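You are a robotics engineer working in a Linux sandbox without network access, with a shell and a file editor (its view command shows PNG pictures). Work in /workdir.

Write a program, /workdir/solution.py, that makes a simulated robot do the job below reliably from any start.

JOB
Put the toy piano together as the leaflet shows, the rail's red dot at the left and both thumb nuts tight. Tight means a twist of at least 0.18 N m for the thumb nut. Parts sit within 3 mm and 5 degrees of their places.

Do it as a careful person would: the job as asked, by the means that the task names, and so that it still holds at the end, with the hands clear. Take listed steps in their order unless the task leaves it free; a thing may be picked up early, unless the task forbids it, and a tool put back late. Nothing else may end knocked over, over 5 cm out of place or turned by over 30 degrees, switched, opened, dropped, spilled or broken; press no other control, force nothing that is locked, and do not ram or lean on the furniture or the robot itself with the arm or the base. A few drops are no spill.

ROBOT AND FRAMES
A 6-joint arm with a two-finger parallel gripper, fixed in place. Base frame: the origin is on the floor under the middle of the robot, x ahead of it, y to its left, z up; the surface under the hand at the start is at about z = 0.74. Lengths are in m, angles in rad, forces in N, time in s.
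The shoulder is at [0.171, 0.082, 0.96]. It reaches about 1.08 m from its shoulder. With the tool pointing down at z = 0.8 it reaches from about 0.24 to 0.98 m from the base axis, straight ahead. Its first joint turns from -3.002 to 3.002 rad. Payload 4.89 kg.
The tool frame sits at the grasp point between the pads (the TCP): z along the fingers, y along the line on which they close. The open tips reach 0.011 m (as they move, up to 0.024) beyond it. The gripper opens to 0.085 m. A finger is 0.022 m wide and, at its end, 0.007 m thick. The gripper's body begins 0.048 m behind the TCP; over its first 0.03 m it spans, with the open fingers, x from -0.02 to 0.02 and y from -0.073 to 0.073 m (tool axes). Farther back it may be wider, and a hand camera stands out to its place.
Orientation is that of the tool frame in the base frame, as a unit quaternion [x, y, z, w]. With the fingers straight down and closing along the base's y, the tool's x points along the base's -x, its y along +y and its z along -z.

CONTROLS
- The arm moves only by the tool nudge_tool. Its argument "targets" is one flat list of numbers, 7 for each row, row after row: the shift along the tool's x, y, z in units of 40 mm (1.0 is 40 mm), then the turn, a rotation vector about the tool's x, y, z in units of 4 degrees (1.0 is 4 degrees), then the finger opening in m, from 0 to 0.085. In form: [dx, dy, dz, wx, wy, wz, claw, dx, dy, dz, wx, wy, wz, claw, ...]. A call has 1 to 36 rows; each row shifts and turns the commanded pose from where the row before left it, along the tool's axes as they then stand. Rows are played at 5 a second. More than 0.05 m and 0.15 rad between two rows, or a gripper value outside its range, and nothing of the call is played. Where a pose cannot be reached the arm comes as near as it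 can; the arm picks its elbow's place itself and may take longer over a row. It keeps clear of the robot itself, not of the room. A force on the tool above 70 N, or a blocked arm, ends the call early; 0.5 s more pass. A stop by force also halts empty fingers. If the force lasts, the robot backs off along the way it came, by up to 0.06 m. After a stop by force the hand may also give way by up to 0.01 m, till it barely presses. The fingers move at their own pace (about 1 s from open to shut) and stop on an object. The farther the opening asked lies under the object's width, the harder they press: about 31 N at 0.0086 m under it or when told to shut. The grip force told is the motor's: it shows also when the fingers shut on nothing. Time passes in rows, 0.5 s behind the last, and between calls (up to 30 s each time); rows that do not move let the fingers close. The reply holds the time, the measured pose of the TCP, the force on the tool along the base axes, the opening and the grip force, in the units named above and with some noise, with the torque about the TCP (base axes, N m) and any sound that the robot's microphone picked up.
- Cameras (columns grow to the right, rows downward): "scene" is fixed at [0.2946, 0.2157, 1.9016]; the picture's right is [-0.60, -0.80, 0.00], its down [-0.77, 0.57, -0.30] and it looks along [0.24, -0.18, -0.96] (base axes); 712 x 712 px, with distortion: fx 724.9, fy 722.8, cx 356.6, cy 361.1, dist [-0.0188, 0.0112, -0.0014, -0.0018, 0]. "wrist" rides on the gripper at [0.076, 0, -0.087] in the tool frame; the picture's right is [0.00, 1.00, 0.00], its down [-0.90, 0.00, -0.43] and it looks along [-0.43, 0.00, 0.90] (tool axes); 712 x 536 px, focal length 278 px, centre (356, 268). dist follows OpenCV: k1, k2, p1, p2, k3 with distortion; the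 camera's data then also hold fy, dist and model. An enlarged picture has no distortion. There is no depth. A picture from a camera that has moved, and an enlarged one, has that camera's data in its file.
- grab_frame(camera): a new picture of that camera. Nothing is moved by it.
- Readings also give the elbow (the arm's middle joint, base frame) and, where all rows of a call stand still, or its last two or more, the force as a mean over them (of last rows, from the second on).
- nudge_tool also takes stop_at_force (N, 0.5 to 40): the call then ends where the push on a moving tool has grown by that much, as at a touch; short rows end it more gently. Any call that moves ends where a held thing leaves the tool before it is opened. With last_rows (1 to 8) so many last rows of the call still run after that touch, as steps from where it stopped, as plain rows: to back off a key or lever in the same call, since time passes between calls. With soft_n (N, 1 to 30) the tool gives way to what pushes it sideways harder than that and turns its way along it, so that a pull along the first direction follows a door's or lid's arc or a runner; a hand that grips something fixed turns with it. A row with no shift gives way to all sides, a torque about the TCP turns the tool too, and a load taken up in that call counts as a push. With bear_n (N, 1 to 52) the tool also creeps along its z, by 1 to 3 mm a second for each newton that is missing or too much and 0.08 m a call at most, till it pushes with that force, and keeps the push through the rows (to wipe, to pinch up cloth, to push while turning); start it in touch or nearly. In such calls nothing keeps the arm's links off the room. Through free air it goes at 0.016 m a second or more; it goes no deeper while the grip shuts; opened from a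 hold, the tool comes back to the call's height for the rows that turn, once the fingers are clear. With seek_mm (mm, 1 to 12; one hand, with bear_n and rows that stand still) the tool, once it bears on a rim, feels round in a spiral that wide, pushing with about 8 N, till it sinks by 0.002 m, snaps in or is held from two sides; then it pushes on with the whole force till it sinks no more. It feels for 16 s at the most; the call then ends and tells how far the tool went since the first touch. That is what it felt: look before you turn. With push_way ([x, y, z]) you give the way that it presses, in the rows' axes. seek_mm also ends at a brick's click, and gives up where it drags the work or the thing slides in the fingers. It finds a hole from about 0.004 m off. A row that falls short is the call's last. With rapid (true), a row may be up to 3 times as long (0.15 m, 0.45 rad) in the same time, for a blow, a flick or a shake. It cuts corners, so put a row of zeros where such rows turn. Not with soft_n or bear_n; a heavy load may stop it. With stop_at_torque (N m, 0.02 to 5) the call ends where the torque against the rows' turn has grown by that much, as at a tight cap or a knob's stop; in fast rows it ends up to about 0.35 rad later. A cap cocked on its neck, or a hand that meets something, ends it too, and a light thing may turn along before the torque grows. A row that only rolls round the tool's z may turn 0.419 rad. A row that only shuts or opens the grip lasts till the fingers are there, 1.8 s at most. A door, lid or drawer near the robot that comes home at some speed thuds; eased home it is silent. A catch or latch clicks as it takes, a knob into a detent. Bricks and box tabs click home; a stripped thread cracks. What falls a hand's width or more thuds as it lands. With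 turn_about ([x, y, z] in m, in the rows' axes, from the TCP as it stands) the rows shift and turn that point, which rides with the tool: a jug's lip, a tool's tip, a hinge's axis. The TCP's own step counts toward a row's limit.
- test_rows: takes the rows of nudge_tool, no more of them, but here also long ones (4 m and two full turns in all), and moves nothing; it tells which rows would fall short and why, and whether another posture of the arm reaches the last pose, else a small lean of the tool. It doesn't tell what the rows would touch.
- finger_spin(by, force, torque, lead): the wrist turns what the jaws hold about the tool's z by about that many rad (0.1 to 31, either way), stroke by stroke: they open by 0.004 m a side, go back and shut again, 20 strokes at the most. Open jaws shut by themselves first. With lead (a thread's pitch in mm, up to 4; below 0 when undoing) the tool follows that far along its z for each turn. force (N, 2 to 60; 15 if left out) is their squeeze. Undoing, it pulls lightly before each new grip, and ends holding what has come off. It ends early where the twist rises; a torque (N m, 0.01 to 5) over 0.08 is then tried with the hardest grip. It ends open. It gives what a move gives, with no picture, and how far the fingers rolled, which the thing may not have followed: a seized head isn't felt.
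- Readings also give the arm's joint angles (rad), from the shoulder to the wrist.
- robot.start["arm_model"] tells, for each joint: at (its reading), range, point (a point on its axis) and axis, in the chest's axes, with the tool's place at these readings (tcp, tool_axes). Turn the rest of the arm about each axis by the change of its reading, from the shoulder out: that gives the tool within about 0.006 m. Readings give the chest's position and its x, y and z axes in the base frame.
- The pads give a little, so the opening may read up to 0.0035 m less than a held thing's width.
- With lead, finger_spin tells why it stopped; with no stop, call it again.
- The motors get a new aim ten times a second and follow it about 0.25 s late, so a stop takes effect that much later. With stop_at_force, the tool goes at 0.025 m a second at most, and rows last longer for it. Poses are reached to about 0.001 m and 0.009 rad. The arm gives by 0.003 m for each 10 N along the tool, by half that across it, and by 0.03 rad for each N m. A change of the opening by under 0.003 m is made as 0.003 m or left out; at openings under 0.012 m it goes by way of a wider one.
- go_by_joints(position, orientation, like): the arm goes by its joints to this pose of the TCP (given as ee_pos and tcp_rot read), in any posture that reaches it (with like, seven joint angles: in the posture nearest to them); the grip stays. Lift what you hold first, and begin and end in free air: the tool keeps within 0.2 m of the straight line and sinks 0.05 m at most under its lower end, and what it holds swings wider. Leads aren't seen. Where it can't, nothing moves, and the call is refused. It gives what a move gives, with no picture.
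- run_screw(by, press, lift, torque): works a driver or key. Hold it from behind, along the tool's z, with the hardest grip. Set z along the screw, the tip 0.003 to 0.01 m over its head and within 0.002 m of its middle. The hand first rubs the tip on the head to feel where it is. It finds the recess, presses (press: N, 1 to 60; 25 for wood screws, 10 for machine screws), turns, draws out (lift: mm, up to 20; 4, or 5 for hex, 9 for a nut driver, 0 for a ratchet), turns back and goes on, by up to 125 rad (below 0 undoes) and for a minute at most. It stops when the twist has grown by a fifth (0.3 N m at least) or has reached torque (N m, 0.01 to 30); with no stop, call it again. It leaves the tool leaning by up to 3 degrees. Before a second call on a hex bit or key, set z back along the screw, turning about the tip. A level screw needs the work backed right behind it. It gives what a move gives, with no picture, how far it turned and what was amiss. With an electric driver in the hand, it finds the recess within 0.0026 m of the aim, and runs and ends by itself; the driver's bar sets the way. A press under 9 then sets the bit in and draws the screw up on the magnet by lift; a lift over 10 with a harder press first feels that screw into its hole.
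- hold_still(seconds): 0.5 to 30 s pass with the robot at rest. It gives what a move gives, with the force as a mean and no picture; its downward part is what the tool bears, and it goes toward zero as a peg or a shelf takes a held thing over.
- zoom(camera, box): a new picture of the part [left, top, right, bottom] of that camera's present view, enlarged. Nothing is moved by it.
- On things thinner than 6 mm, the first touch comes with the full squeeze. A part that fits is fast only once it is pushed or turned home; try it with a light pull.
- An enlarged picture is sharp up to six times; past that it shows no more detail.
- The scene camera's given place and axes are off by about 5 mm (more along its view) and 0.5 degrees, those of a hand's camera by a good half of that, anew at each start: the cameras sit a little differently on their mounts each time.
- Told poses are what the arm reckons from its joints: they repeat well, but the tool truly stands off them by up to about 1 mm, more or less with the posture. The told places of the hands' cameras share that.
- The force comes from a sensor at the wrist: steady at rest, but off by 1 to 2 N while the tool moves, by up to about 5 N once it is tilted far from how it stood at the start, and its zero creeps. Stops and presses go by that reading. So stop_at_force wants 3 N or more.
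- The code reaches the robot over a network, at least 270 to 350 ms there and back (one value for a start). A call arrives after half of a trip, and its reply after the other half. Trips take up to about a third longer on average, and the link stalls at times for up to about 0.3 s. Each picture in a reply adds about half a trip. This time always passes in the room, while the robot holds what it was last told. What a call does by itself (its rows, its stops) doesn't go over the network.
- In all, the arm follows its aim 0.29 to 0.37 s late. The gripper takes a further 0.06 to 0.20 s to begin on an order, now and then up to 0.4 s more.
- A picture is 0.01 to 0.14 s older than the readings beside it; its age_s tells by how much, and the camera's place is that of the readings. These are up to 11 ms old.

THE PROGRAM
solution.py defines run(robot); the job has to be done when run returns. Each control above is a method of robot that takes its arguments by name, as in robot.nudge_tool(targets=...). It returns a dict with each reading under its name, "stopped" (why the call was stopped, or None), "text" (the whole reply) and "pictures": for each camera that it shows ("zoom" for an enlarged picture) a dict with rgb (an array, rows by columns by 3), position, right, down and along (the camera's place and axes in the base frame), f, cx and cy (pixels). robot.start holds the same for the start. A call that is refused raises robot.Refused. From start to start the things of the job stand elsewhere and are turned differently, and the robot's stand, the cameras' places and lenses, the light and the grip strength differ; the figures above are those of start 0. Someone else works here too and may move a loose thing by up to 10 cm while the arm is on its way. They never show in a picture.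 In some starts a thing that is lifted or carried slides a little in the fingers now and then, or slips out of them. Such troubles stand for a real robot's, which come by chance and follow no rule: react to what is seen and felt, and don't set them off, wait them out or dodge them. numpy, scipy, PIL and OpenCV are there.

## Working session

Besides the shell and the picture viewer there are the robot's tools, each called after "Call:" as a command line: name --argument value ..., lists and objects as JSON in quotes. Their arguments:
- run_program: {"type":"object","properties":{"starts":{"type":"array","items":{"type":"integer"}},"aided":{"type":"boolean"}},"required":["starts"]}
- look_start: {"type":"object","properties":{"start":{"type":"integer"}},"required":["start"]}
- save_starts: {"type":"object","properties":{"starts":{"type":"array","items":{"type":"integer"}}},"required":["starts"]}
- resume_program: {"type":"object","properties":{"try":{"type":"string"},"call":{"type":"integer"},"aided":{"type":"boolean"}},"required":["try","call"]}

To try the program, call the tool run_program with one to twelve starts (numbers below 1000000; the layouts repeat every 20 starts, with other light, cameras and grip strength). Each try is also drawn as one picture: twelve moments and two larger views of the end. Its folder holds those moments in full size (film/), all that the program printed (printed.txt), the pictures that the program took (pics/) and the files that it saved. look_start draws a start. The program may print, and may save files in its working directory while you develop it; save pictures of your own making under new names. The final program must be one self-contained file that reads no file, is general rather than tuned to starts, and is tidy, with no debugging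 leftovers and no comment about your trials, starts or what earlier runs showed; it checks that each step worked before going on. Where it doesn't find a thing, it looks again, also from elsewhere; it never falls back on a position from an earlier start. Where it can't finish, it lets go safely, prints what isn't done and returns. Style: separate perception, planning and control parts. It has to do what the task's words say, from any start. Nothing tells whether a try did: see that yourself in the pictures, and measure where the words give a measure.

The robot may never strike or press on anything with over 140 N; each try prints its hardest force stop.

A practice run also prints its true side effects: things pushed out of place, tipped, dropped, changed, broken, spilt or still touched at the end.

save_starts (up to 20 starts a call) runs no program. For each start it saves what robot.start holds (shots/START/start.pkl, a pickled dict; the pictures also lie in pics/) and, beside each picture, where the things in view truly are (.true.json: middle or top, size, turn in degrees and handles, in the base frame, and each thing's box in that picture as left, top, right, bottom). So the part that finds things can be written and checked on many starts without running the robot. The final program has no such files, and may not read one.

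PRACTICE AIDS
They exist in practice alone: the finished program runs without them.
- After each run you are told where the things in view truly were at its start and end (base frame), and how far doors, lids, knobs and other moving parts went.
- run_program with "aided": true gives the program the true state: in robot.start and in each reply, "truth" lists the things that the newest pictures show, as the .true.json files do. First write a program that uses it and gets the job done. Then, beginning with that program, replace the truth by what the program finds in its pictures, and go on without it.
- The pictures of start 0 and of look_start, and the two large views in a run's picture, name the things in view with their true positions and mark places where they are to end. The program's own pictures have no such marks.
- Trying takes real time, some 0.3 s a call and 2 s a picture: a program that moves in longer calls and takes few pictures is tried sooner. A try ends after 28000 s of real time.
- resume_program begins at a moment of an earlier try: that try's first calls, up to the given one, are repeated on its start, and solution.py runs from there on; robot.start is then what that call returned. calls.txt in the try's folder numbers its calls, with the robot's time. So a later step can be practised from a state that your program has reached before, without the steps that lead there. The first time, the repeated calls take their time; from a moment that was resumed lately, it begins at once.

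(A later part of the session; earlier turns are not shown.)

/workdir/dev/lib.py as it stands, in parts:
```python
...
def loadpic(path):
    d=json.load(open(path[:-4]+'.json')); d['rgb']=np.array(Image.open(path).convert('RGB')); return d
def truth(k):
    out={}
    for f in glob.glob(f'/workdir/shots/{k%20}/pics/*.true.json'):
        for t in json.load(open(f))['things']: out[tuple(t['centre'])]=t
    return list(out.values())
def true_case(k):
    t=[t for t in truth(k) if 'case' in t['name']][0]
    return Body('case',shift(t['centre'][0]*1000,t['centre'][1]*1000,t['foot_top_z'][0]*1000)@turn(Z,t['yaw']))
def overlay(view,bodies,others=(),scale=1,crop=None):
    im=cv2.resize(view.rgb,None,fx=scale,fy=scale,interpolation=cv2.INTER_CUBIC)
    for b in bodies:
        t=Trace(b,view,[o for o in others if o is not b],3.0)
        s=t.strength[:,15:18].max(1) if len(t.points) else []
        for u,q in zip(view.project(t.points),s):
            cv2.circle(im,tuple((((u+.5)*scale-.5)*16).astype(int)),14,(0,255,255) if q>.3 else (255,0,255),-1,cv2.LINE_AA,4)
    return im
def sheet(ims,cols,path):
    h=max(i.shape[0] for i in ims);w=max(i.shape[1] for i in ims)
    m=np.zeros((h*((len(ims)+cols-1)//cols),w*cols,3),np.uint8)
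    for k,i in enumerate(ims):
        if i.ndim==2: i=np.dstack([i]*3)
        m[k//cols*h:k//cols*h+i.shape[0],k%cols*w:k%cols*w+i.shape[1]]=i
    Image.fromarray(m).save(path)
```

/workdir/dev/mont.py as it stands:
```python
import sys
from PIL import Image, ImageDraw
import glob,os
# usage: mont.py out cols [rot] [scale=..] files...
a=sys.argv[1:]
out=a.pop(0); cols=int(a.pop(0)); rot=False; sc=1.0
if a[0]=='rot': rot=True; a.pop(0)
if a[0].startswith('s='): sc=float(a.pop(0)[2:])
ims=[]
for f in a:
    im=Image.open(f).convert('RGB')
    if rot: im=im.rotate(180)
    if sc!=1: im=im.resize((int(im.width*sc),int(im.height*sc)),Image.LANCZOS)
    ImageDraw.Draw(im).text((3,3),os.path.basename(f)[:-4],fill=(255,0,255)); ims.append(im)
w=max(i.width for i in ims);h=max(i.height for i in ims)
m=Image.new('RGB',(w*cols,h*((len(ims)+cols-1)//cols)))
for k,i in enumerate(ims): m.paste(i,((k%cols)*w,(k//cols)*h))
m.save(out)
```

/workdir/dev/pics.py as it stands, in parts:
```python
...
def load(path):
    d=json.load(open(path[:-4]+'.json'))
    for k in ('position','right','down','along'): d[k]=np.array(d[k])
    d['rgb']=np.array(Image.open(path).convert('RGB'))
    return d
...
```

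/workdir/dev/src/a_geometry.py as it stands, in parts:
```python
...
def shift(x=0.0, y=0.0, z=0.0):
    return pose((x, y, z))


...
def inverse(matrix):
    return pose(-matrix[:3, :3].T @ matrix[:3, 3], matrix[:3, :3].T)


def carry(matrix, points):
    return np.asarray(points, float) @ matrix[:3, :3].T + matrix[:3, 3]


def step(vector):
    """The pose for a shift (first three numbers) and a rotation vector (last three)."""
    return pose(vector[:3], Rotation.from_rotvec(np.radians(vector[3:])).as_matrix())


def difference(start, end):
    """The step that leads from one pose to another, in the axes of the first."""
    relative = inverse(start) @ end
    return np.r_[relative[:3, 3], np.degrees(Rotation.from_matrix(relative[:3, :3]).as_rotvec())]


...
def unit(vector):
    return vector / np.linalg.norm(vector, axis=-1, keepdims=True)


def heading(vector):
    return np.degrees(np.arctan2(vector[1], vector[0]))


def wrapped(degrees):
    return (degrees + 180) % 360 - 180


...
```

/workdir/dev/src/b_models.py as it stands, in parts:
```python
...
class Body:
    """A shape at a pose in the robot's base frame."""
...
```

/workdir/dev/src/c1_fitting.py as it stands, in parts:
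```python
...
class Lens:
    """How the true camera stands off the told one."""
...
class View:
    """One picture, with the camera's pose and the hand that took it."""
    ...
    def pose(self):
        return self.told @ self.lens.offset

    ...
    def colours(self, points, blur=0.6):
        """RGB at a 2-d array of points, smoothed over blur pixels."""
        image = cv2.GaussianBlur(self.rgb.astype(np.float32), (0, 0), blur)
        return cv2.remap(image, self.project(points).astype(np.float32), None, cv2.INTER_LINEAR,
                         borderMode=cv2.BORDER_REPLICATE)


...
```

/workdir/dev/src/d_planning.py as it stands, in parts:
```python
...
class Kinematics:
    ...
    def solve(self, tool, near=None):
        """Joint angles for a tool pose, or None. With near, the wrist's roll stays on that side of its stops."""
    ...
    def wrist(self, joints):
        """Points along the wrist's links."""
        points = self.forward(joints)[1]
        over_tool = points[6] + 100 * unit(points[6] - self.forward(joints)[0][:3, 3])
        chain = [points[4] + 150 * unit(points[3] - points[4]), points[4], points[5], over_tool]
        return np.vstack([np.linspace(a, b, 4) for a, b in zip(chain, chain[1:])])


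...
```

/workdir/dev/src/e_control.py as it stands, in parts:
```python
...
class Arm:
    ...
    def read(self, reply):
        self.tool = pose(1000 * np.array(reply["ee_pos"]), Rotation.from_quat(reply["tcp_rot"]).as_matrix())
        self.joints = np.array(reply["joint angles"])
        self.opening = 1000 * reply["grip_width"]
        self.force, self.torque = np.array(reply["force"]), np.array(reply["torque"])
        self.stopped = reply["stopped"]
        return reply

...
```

View /tmp/v/a.png

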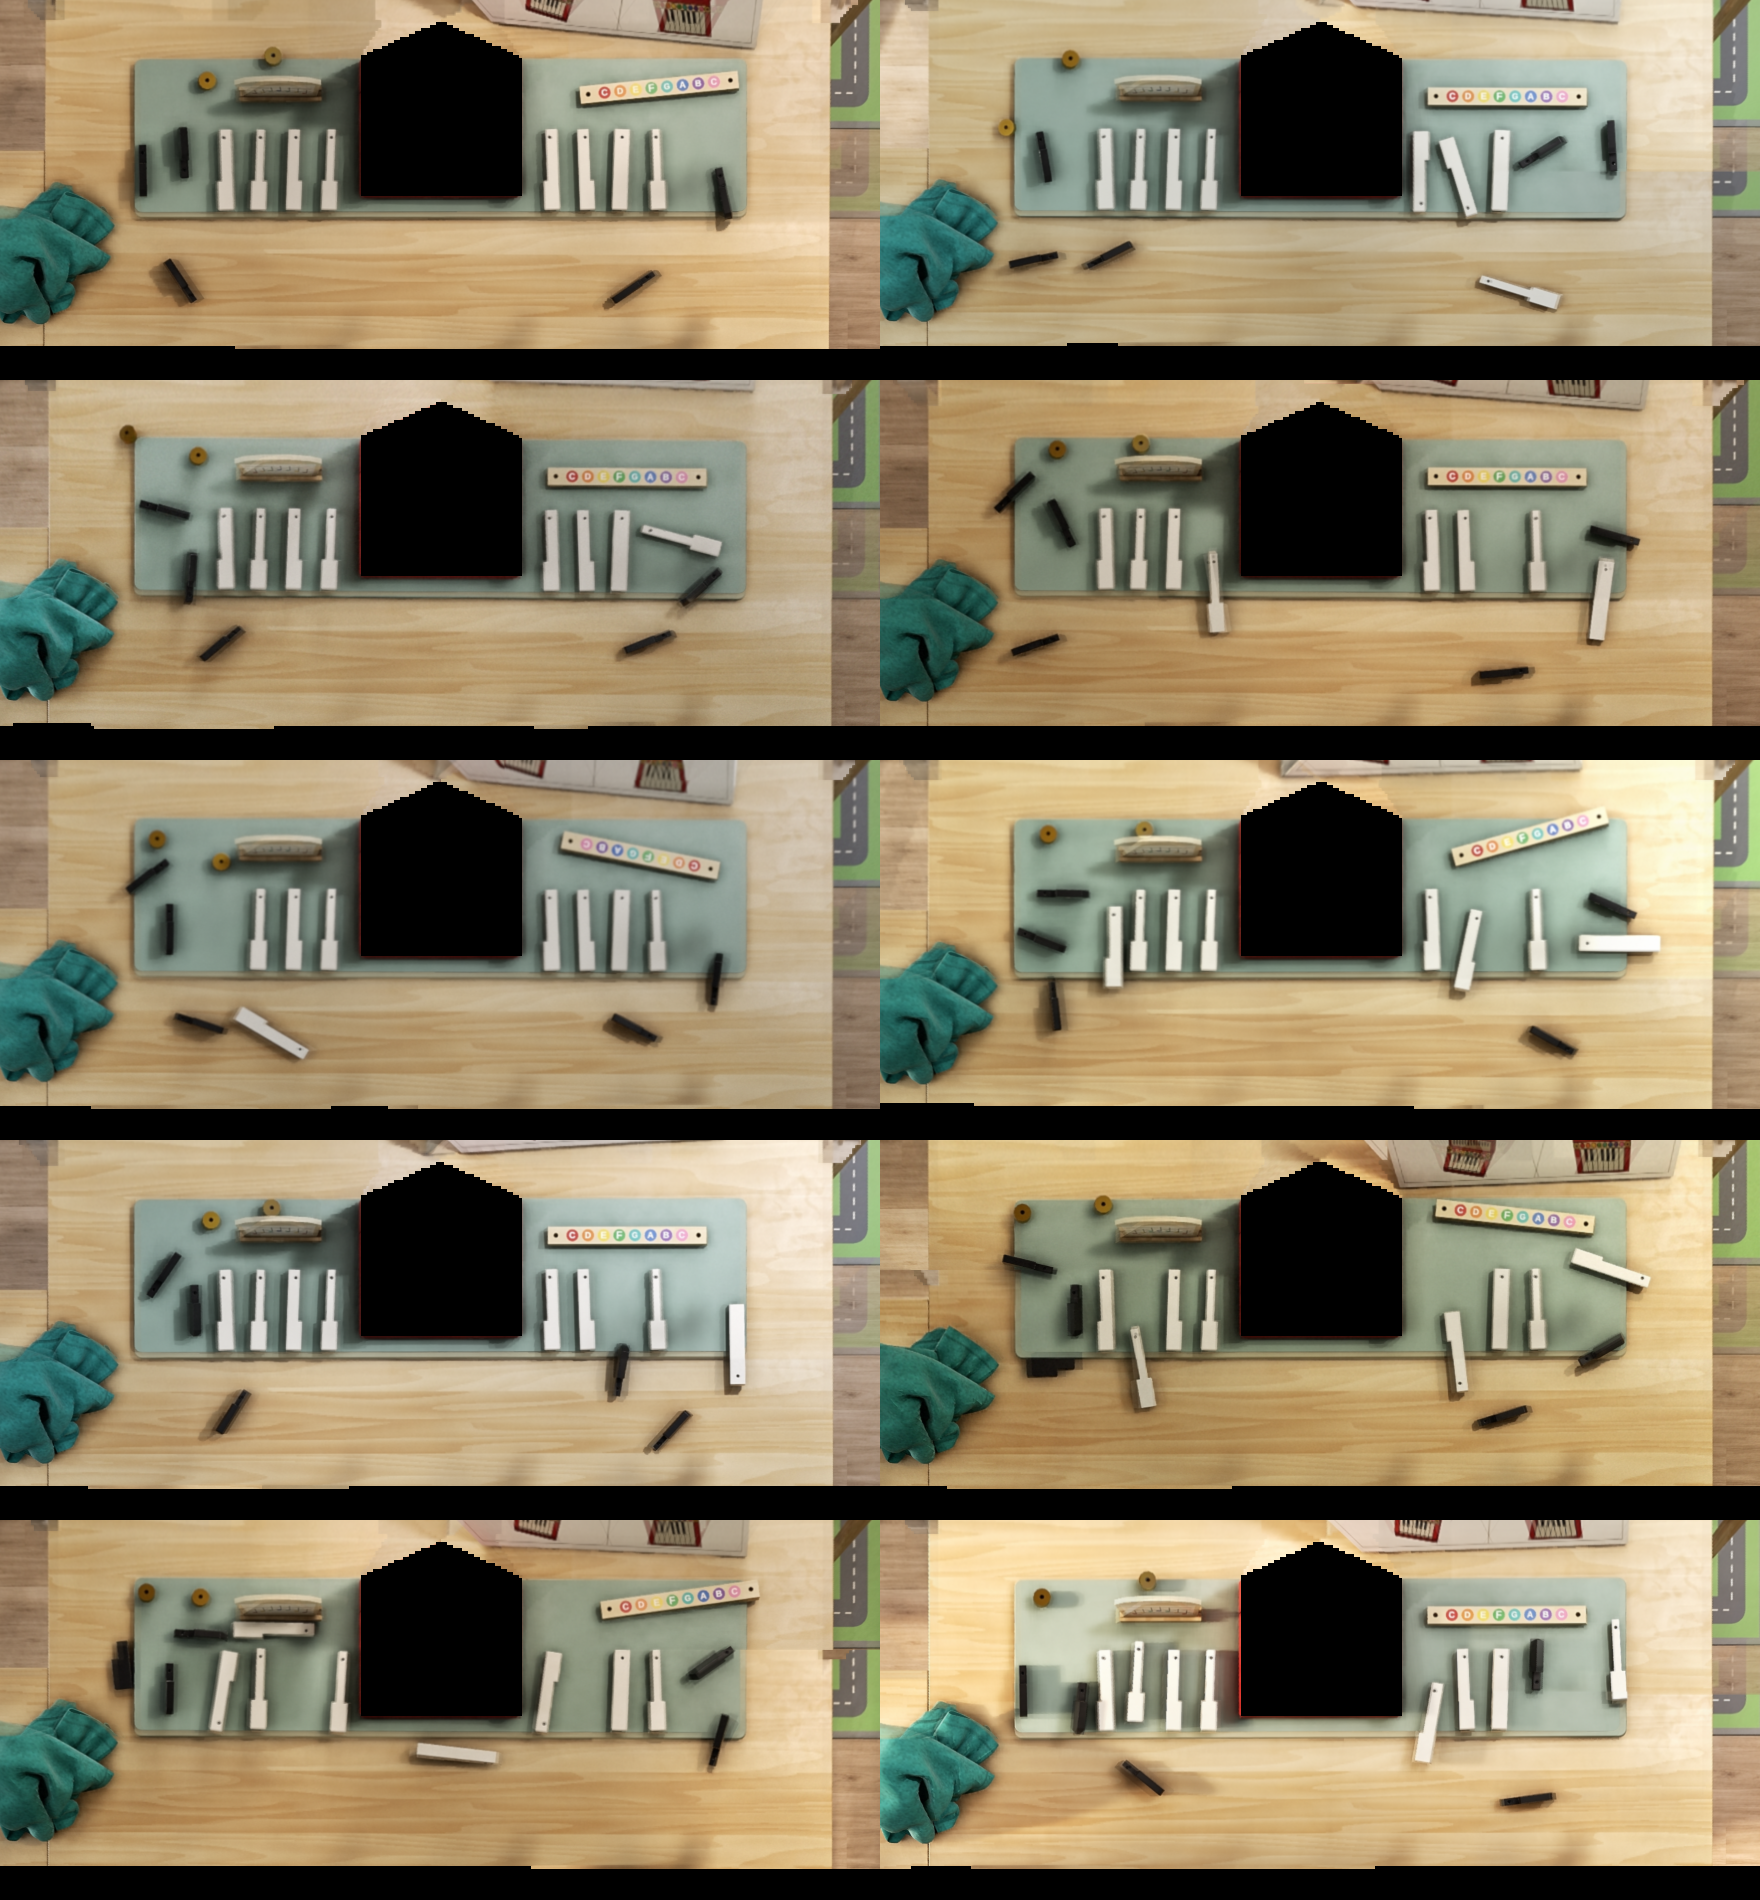

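```bash
cd /workdir; cat > /tmp/t4.py <<'E'
exec(open('/workdir/dev/lib.py').read())
print(set(t['name'] for k in range(20) for t in truth(k)))
for k in range(20):
    C=true_case(k); out=[]
    for t in truth(k):
        if 'key' in t['name'] and 'rail' not in t['name'] or 'case' in t['name']: continue
        out.append('%s %s %.0f'%(t['name'][:9],carry(inverse(C.pose),np.array(t['centre'])*1000).round(),wrapped(t['yaw']-heading(C.pose[:3,0]))))
    print(k,C.pose[:3,3],round(heading(C.pose[:3,0])),*out,sep=' | ')
E
python3 /tmp/t4.py; python3 dev/mont.py /tmp/v/a.png 3 rot runs/007_start107/pics/0{23,25,28,30,33,35}_wrist.png
```

```text
{'key rail', 'left-notched piano key', 'plain piano key', 'sharp piano key', 'twin-notched piano key', 'right-notched piano key', 'music rest', 'toy piano case'}
0 | [629.  25. 749.] | -90 | key rail [328.  60.   7.] 6 | music res [-240.   49.   38.] 0
1 | [ 498. -526.  749.] | -135 | key rail [279.  46.   7.] 0 | music res [-240.   49.   38.] 0
2 | [ 463. -491.  749.] | -135 | key rail [280.  45.   7.] 0 | music res [-240.   49.   38.] 0
3 | [624.  80. 749.] | -90 | key rail [280.  46.   7.] 0 | music res [-240.   50.   38.] 0
4 | [ 533. -491.  749.] | -135 | key rail [300.  48.   7.] 169 | music res [-240.   49.   38.] 0
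5 | [629.  80. 749.] | -90 | key rail [313.  76.   7.] 16 | music res [-240.   48.   38.] 0
6 | [ 427. -526.  749.] | -135 | key rail [279.  46.   7.] 0 | music res [-240.   49.   38.] 0
7 | [ 604. -490.  749.] | -135 | key rail [292.  74.   7.] -6 | music res [-240.   50.   38.] 0
8 | [ 463. -561.  749.] | -135 | key rail [359.  72.   7.] 8 | music res [-240.   50.   38.] 0
9 | [ 498. -526.  749.] | -135 | key rail [279.  46.   7.] 0 | music res [-240.   49.   38.] 0
10 | [624. -70. 749.] | -90 | key rail [280.  46.   7.] 0 | music res [-240.   50.   38.] 0
11 | [774. -70. 749.] | -90 | key rail [280.  46.   7.] 0 | music res [-240.   50.   38.] 0
12 | [ 498. -526.  749.] | -135 | key rail [453.  18.   7.] 70 | music res [-240.   49.   38.] 0
13 | [ 427. -526.  749.] | -135 | key rail [332. 105.   7.] 178 | music res [-240.   49.   38.] 0
14 | [624. 130. 749.] | -90 | key rail [376.  62.   7.] 7 | music res [-240.   50.   38.] 0
15 | [ 427. -526.  749.] | -135 | key rail [356. 106.   7.] 174 | music res [-240.   49.   38.] 0
16 | [ 533. -491.  749.] | -135 | key rail [279.  46.   7.] 0 | music res [-240.   49.   38.] 0
17 | [ 462. -561.  749.] | -135 | key rail [324.  78.   7.] -156 | music res [-240.   51.   38.] 0
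18 | [ 531. -498.  749.] | -136 | key rail [407.  76.   7.] 2 | music res [-241.   49.   38.] 0
19 | [ 539. -562.  749.] | -135 | key rail [330.  78.   7.] 12 | music res [-240.   49.   38.] 0
```

View /tmp/v/a.png

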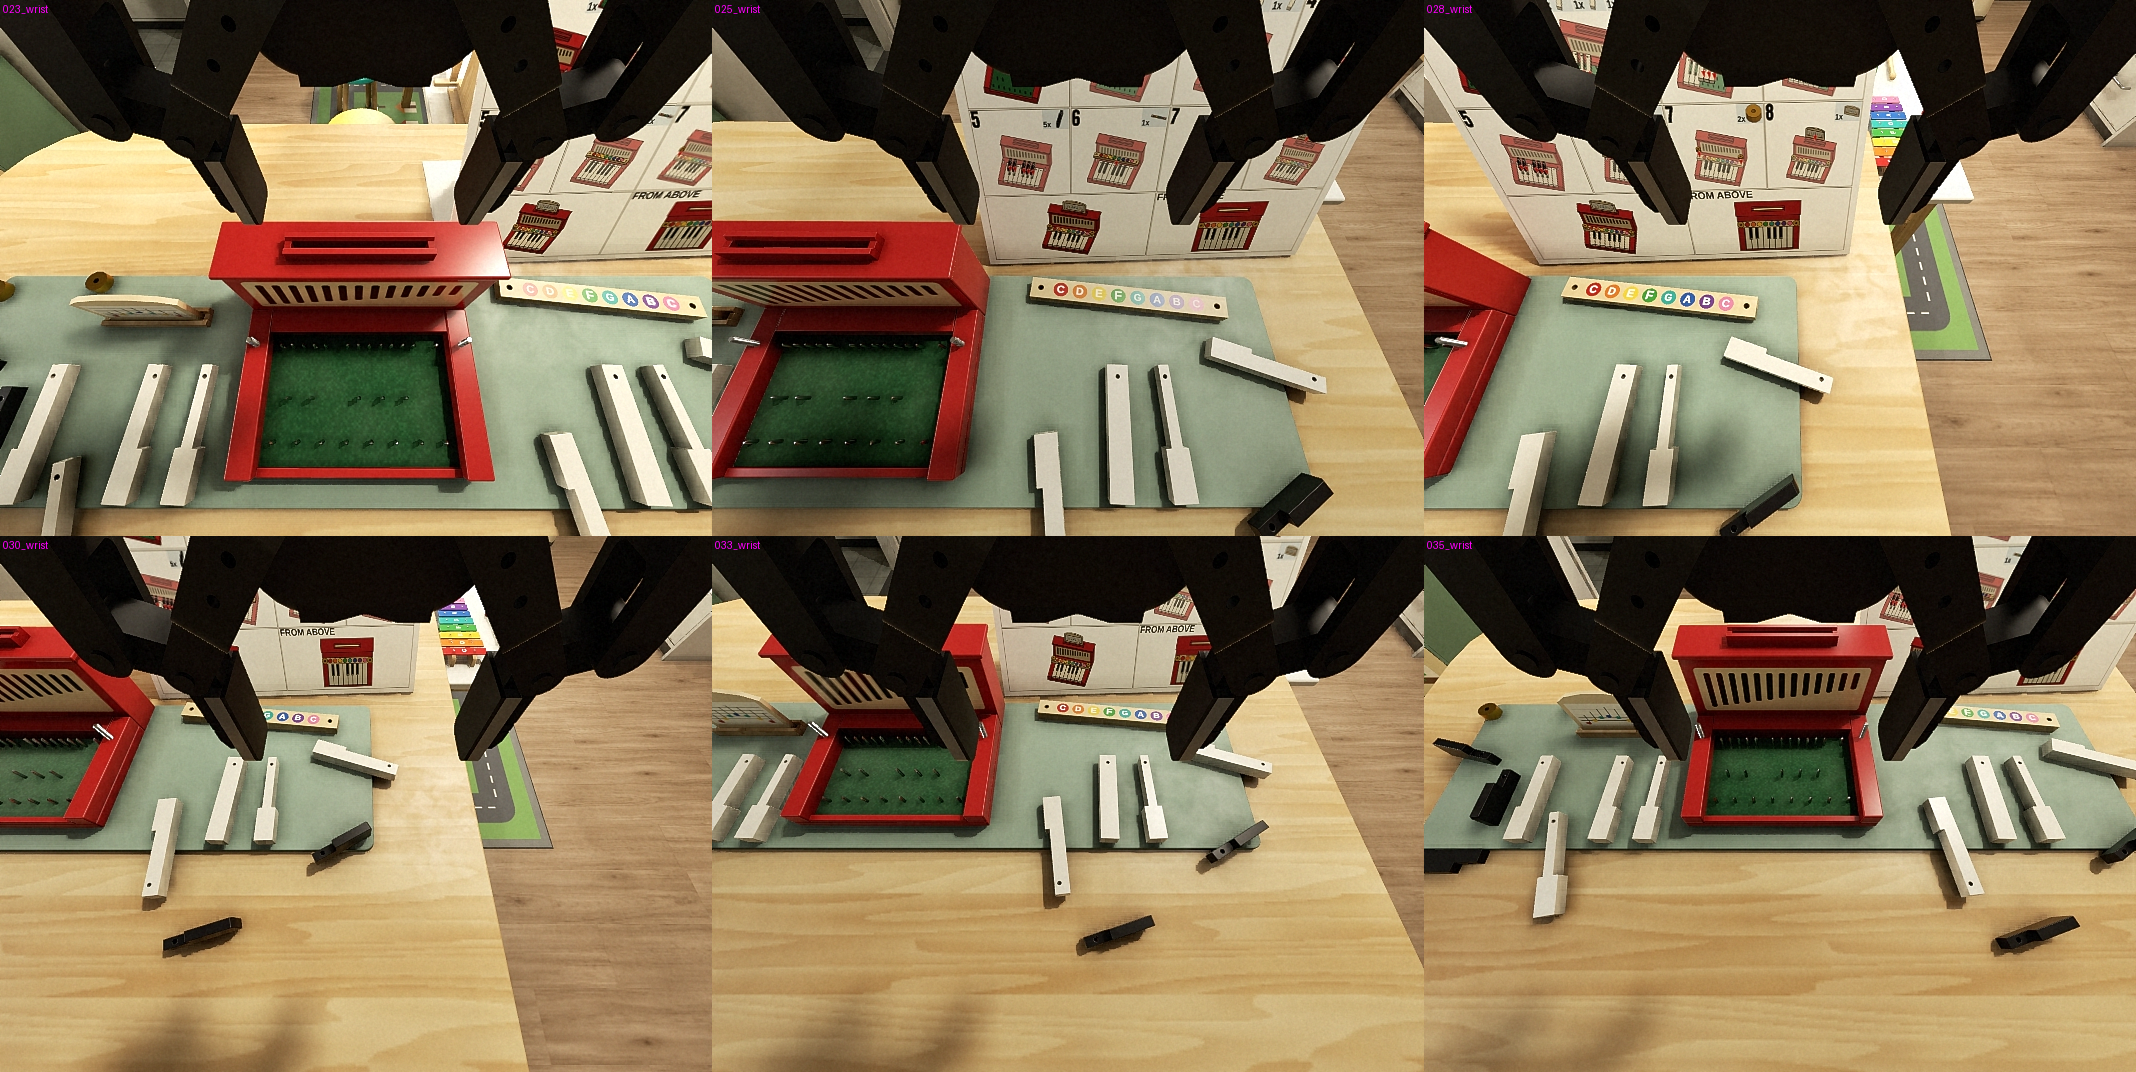

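```bash
cd /workdir; cat > /tmp/t5.py <<'E'
exec(open('/workdir/dev/lib.py').read())
cal=pickle.load(open('/workdir/dev/cal.pkl','rb'))
def tri(rays):
    A=np.zeros((3,3));b=np.zeros(3)
    for o,d in rays: M=np.eye(3)-np.outer(d,d);A+=M;b+=M@o
    return np.linalg.solve(A,b)
k=107; lens=Lens(); lens.offset=cal[k][1]; C=cal[k][0]
def ray(n,u):
    v=View(loadpic(f'/workdir/runs/007_start{k}/pics/0{n}_wrist.png'),85,lens); u=np.array([711,535])-u
    return v.eye,unit(v.pose[:3,:3]@np.r_[(u-v.centre)/v.focal,1])
for a,b in (((286,261),(116,261)),((578,253),(423,253)),((273,194),(82,194)),((603,186),(434,186)),((256,109),(32,109))):
    print(carry(inverse(C),tri([ray(25,a),ray(28,b)])))
# rectify
k=108; lens.offset=cal[k][1]; C=cal[k][0]
E
python3 /tmp/t5.py; python3 dev/mont.py /tmp/v/a.png 2 runs/007_start107/pics/003_scene.png runs/007_start100/pics/003_scene.png
```

```text
[128.64 123.04  12.82]
[532.69 147.67  -7.97]
[122.82 174.96  81.07]
[538.99 210.35  57.49]
[119.39 218.95 154.24]
```

View /tmp/v/a.png

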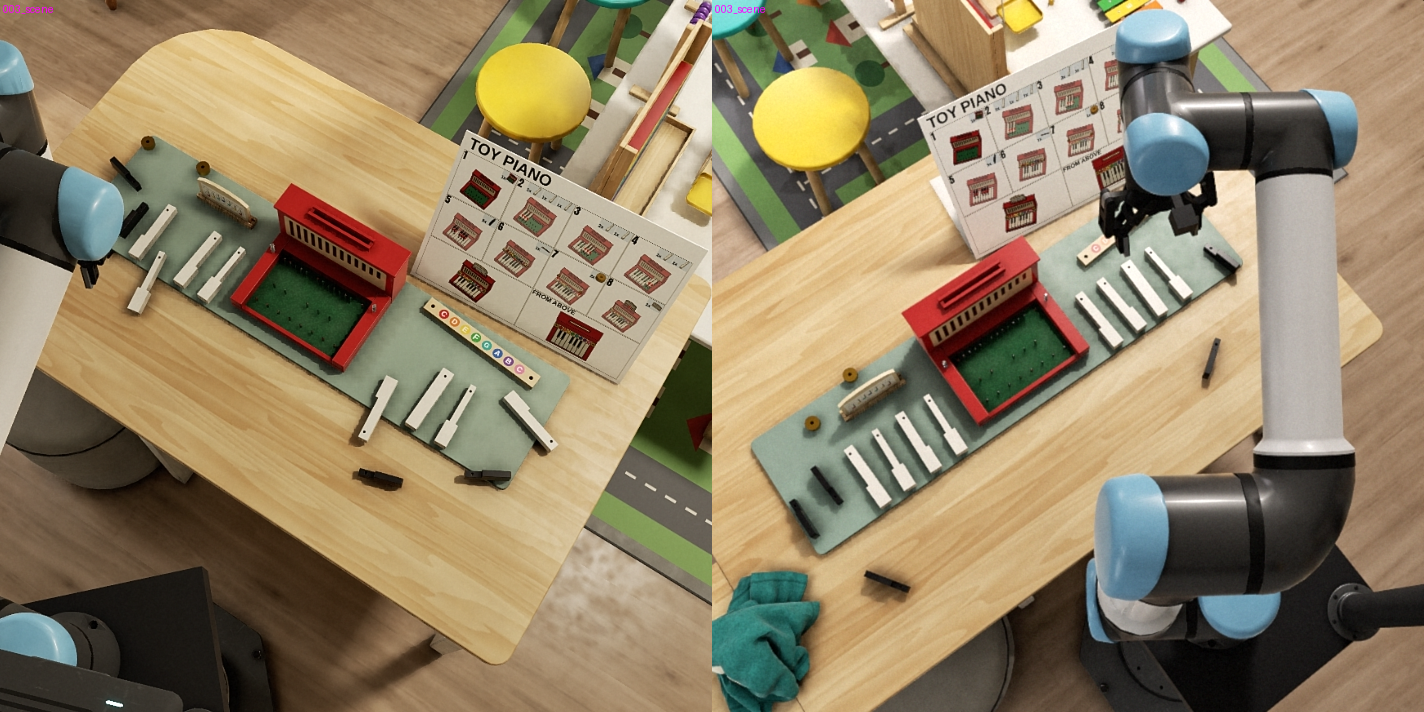

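```bash
cd /workdir; cat > /tmp/t6.py <<'E'
exec(open('/workdir/dev/lib.py').read())
cal=pickle.load(open('/workdir/dev/cal.pkl','rb'))
ims=[]
for k in (100,104,109):
    lens=Lens(); lens.offset=cal[k][1]; C=cal[k][0]
    views=[View(loadpic(f),85.1,lens) for f in sorted(glob.glob(f'/workdir/runs/007_start{k}/pics/*wrist.png'))[-10:]]
    r=fit(Body('music rest',C@shift(-240,49,0)),[views[i] for i in (0,1,7,9)],(),(3,3,3,2,1,2),6); print(difference(C,r.pose))
    g=np.dstack(np.meshgrid(np.arange(-70,70,.25),[-3],np.arange(85,-5,-.25),indexing='ij')).reshape(560,3,-1) if 0 else None
    x,z=np.meshgrid(np.arange(-70,70,.25),np.arange(85,-5,-.25)); P=carry(r.pose,np.dstack([x,0*x-3,z]))
    ims.append(views[8].colours(P).astype(np.uint8))
sheet(ims,3,'/tmp/v/a.png')
E
python3 /tmp/t6.py; ls runs/003_start0/pics/*.png runs/004_start0/pics/*.png | wc -l;  python3 dev/mont.py /tmp/v/b.png 8 s=0.3 runs/003_start0/pics/*zoom.png runs/004_start0/pics/*zoom.png
```

```text
[-240.09   49.8     2.95    1.14    0.24   -0.05]
[-239.91   48.98    1.82   -0.72   -0.27   -0.19]
[-239.83   48.95    2.87    1.18    0.01   -0.17]
68
```

View /tmp/v/b.png

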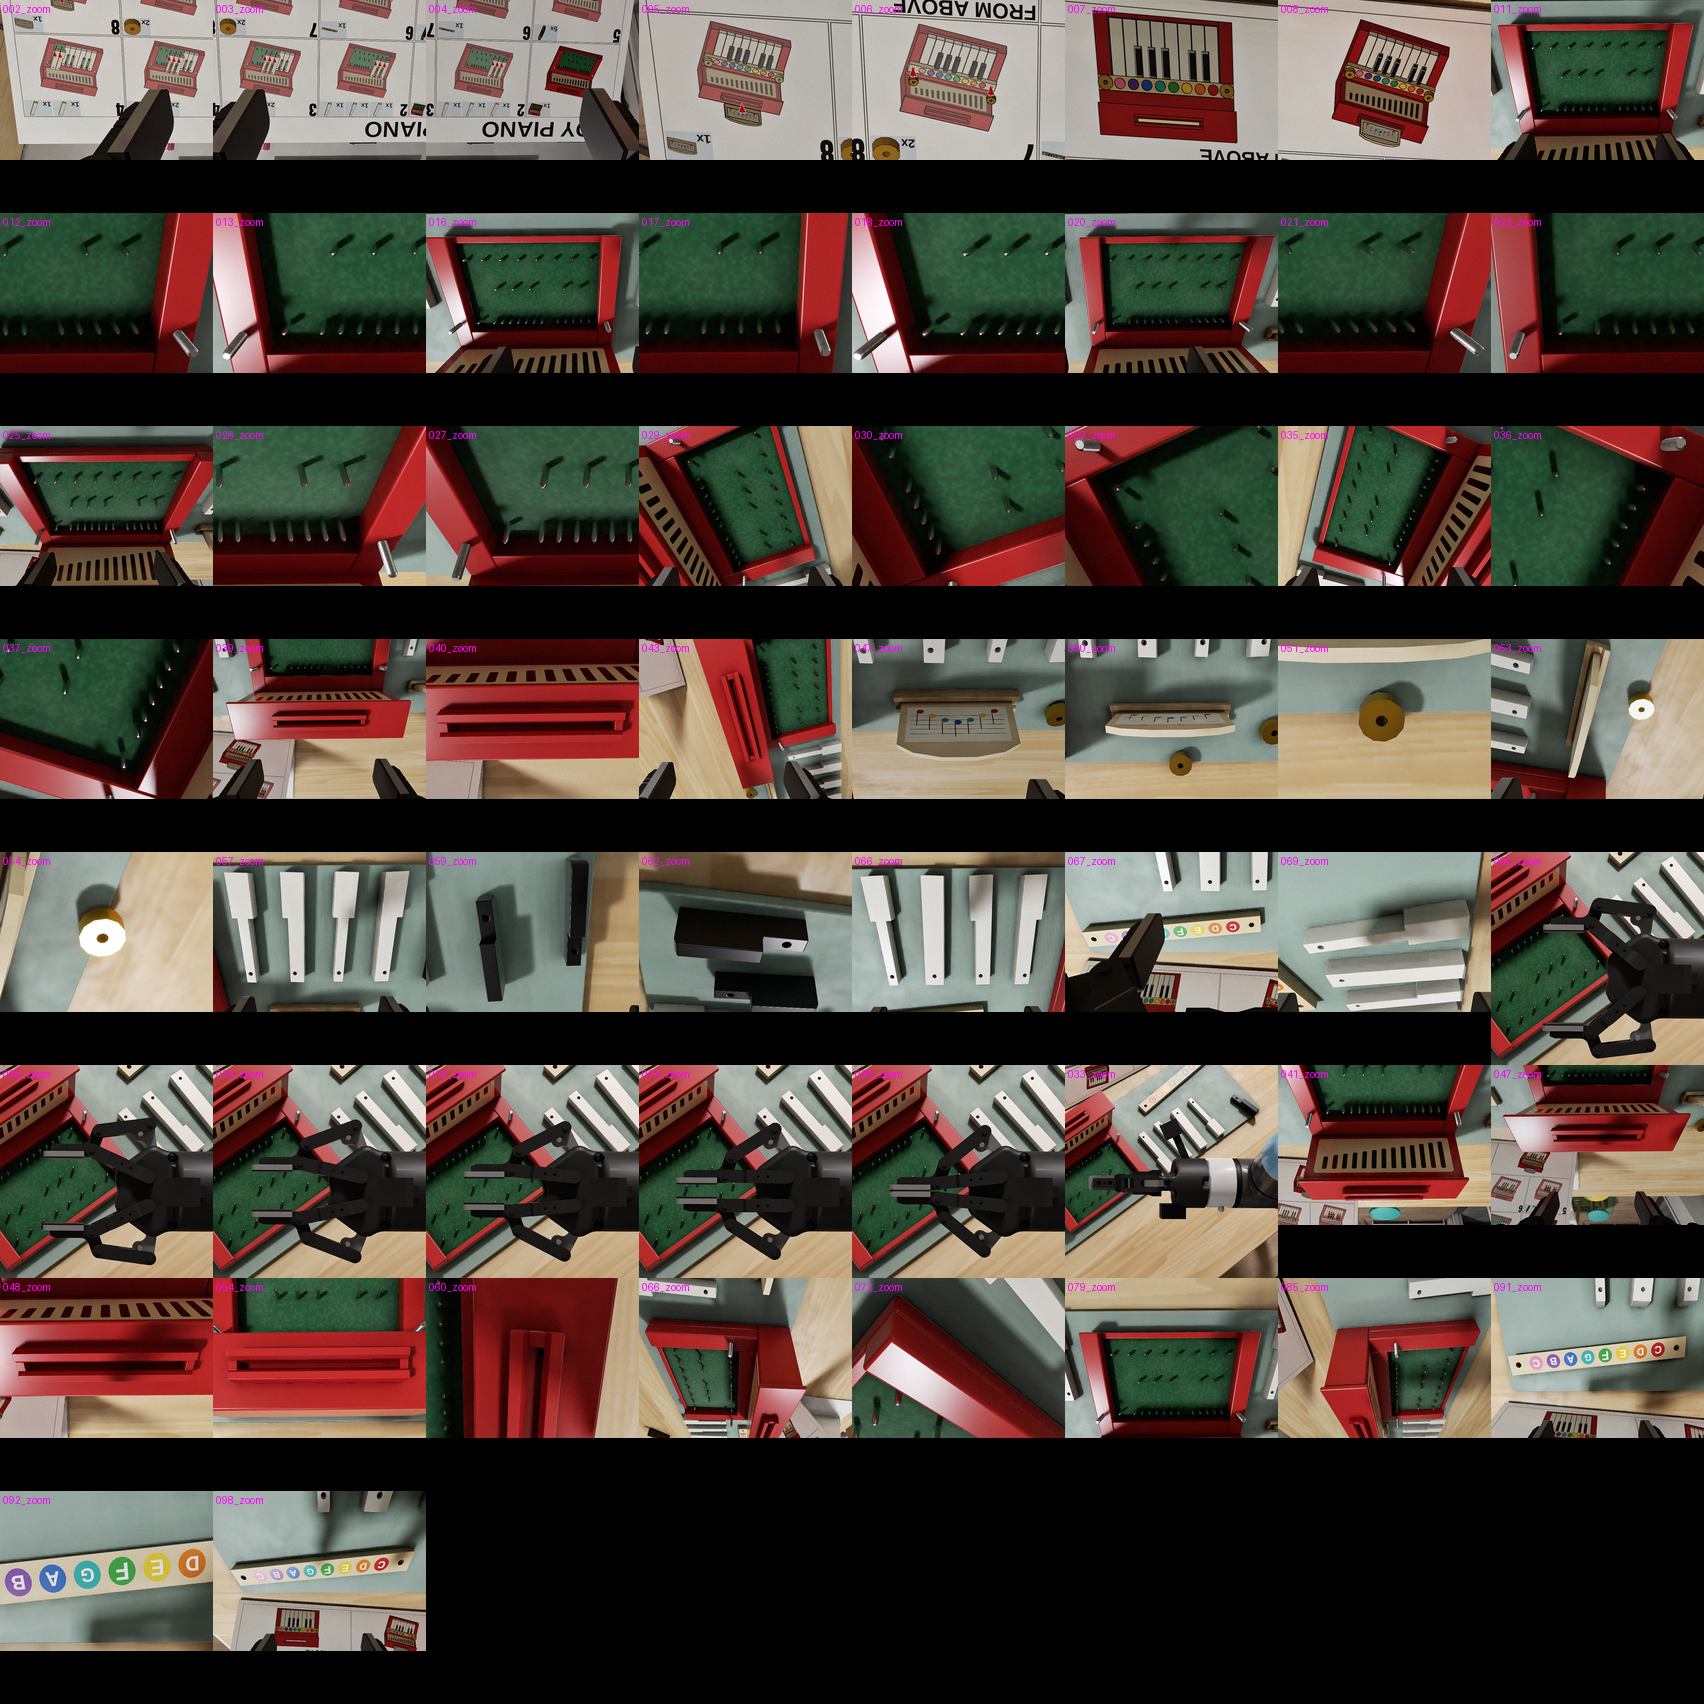

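```bash
cd /workdir; cat > /tmp/t6.py <<'E'
exec(open('/workdir/dev/lib.py').read())
lens=Lens(); lens.offset=step([.6,.7,-7.1,-.1,.28,.26]); C=true_case(0).pose
views=[View(loadpic(f'/workdir/runs/003_start0/pics/0{n}_zoom.png'),85.1,lens) for n in (47,50,53)]
r=fit(Body('music rest',C@shift(-240,49,0)),views,(),(3,3,3,2,1,2),6); print(difference(C,r.pose))
x,z=np.meshgrid(np.arange(-70,70,.2),np.arange(90,-17,-.2)); P=carry(r.pose,np.dstack([x,0*x-3,z]))
sheet([views[0].colours(P).astype(np.uint8)]+[overlay(v,[r,Body('stand',C@shift(-240,49,0))]) for v in views],2,'/tmp/v/a.png')
print([t for t in truth(0) if 'rest' in t['name']])
E
python3 /tmp/t6.py
```

```text
[-241.08   48.39    0.29   -0.04    0.01    0.25]
[{'name': 'music rest', 'centre': [0.678, 0.265, 0.787], 'size': [0.11, 0.006, 0.076], 'yaw': -90.0, 'tilt': 0, 'foot_top_z': [0.749, 0.825], 'box': [151, 391, 219, 442]}]
```

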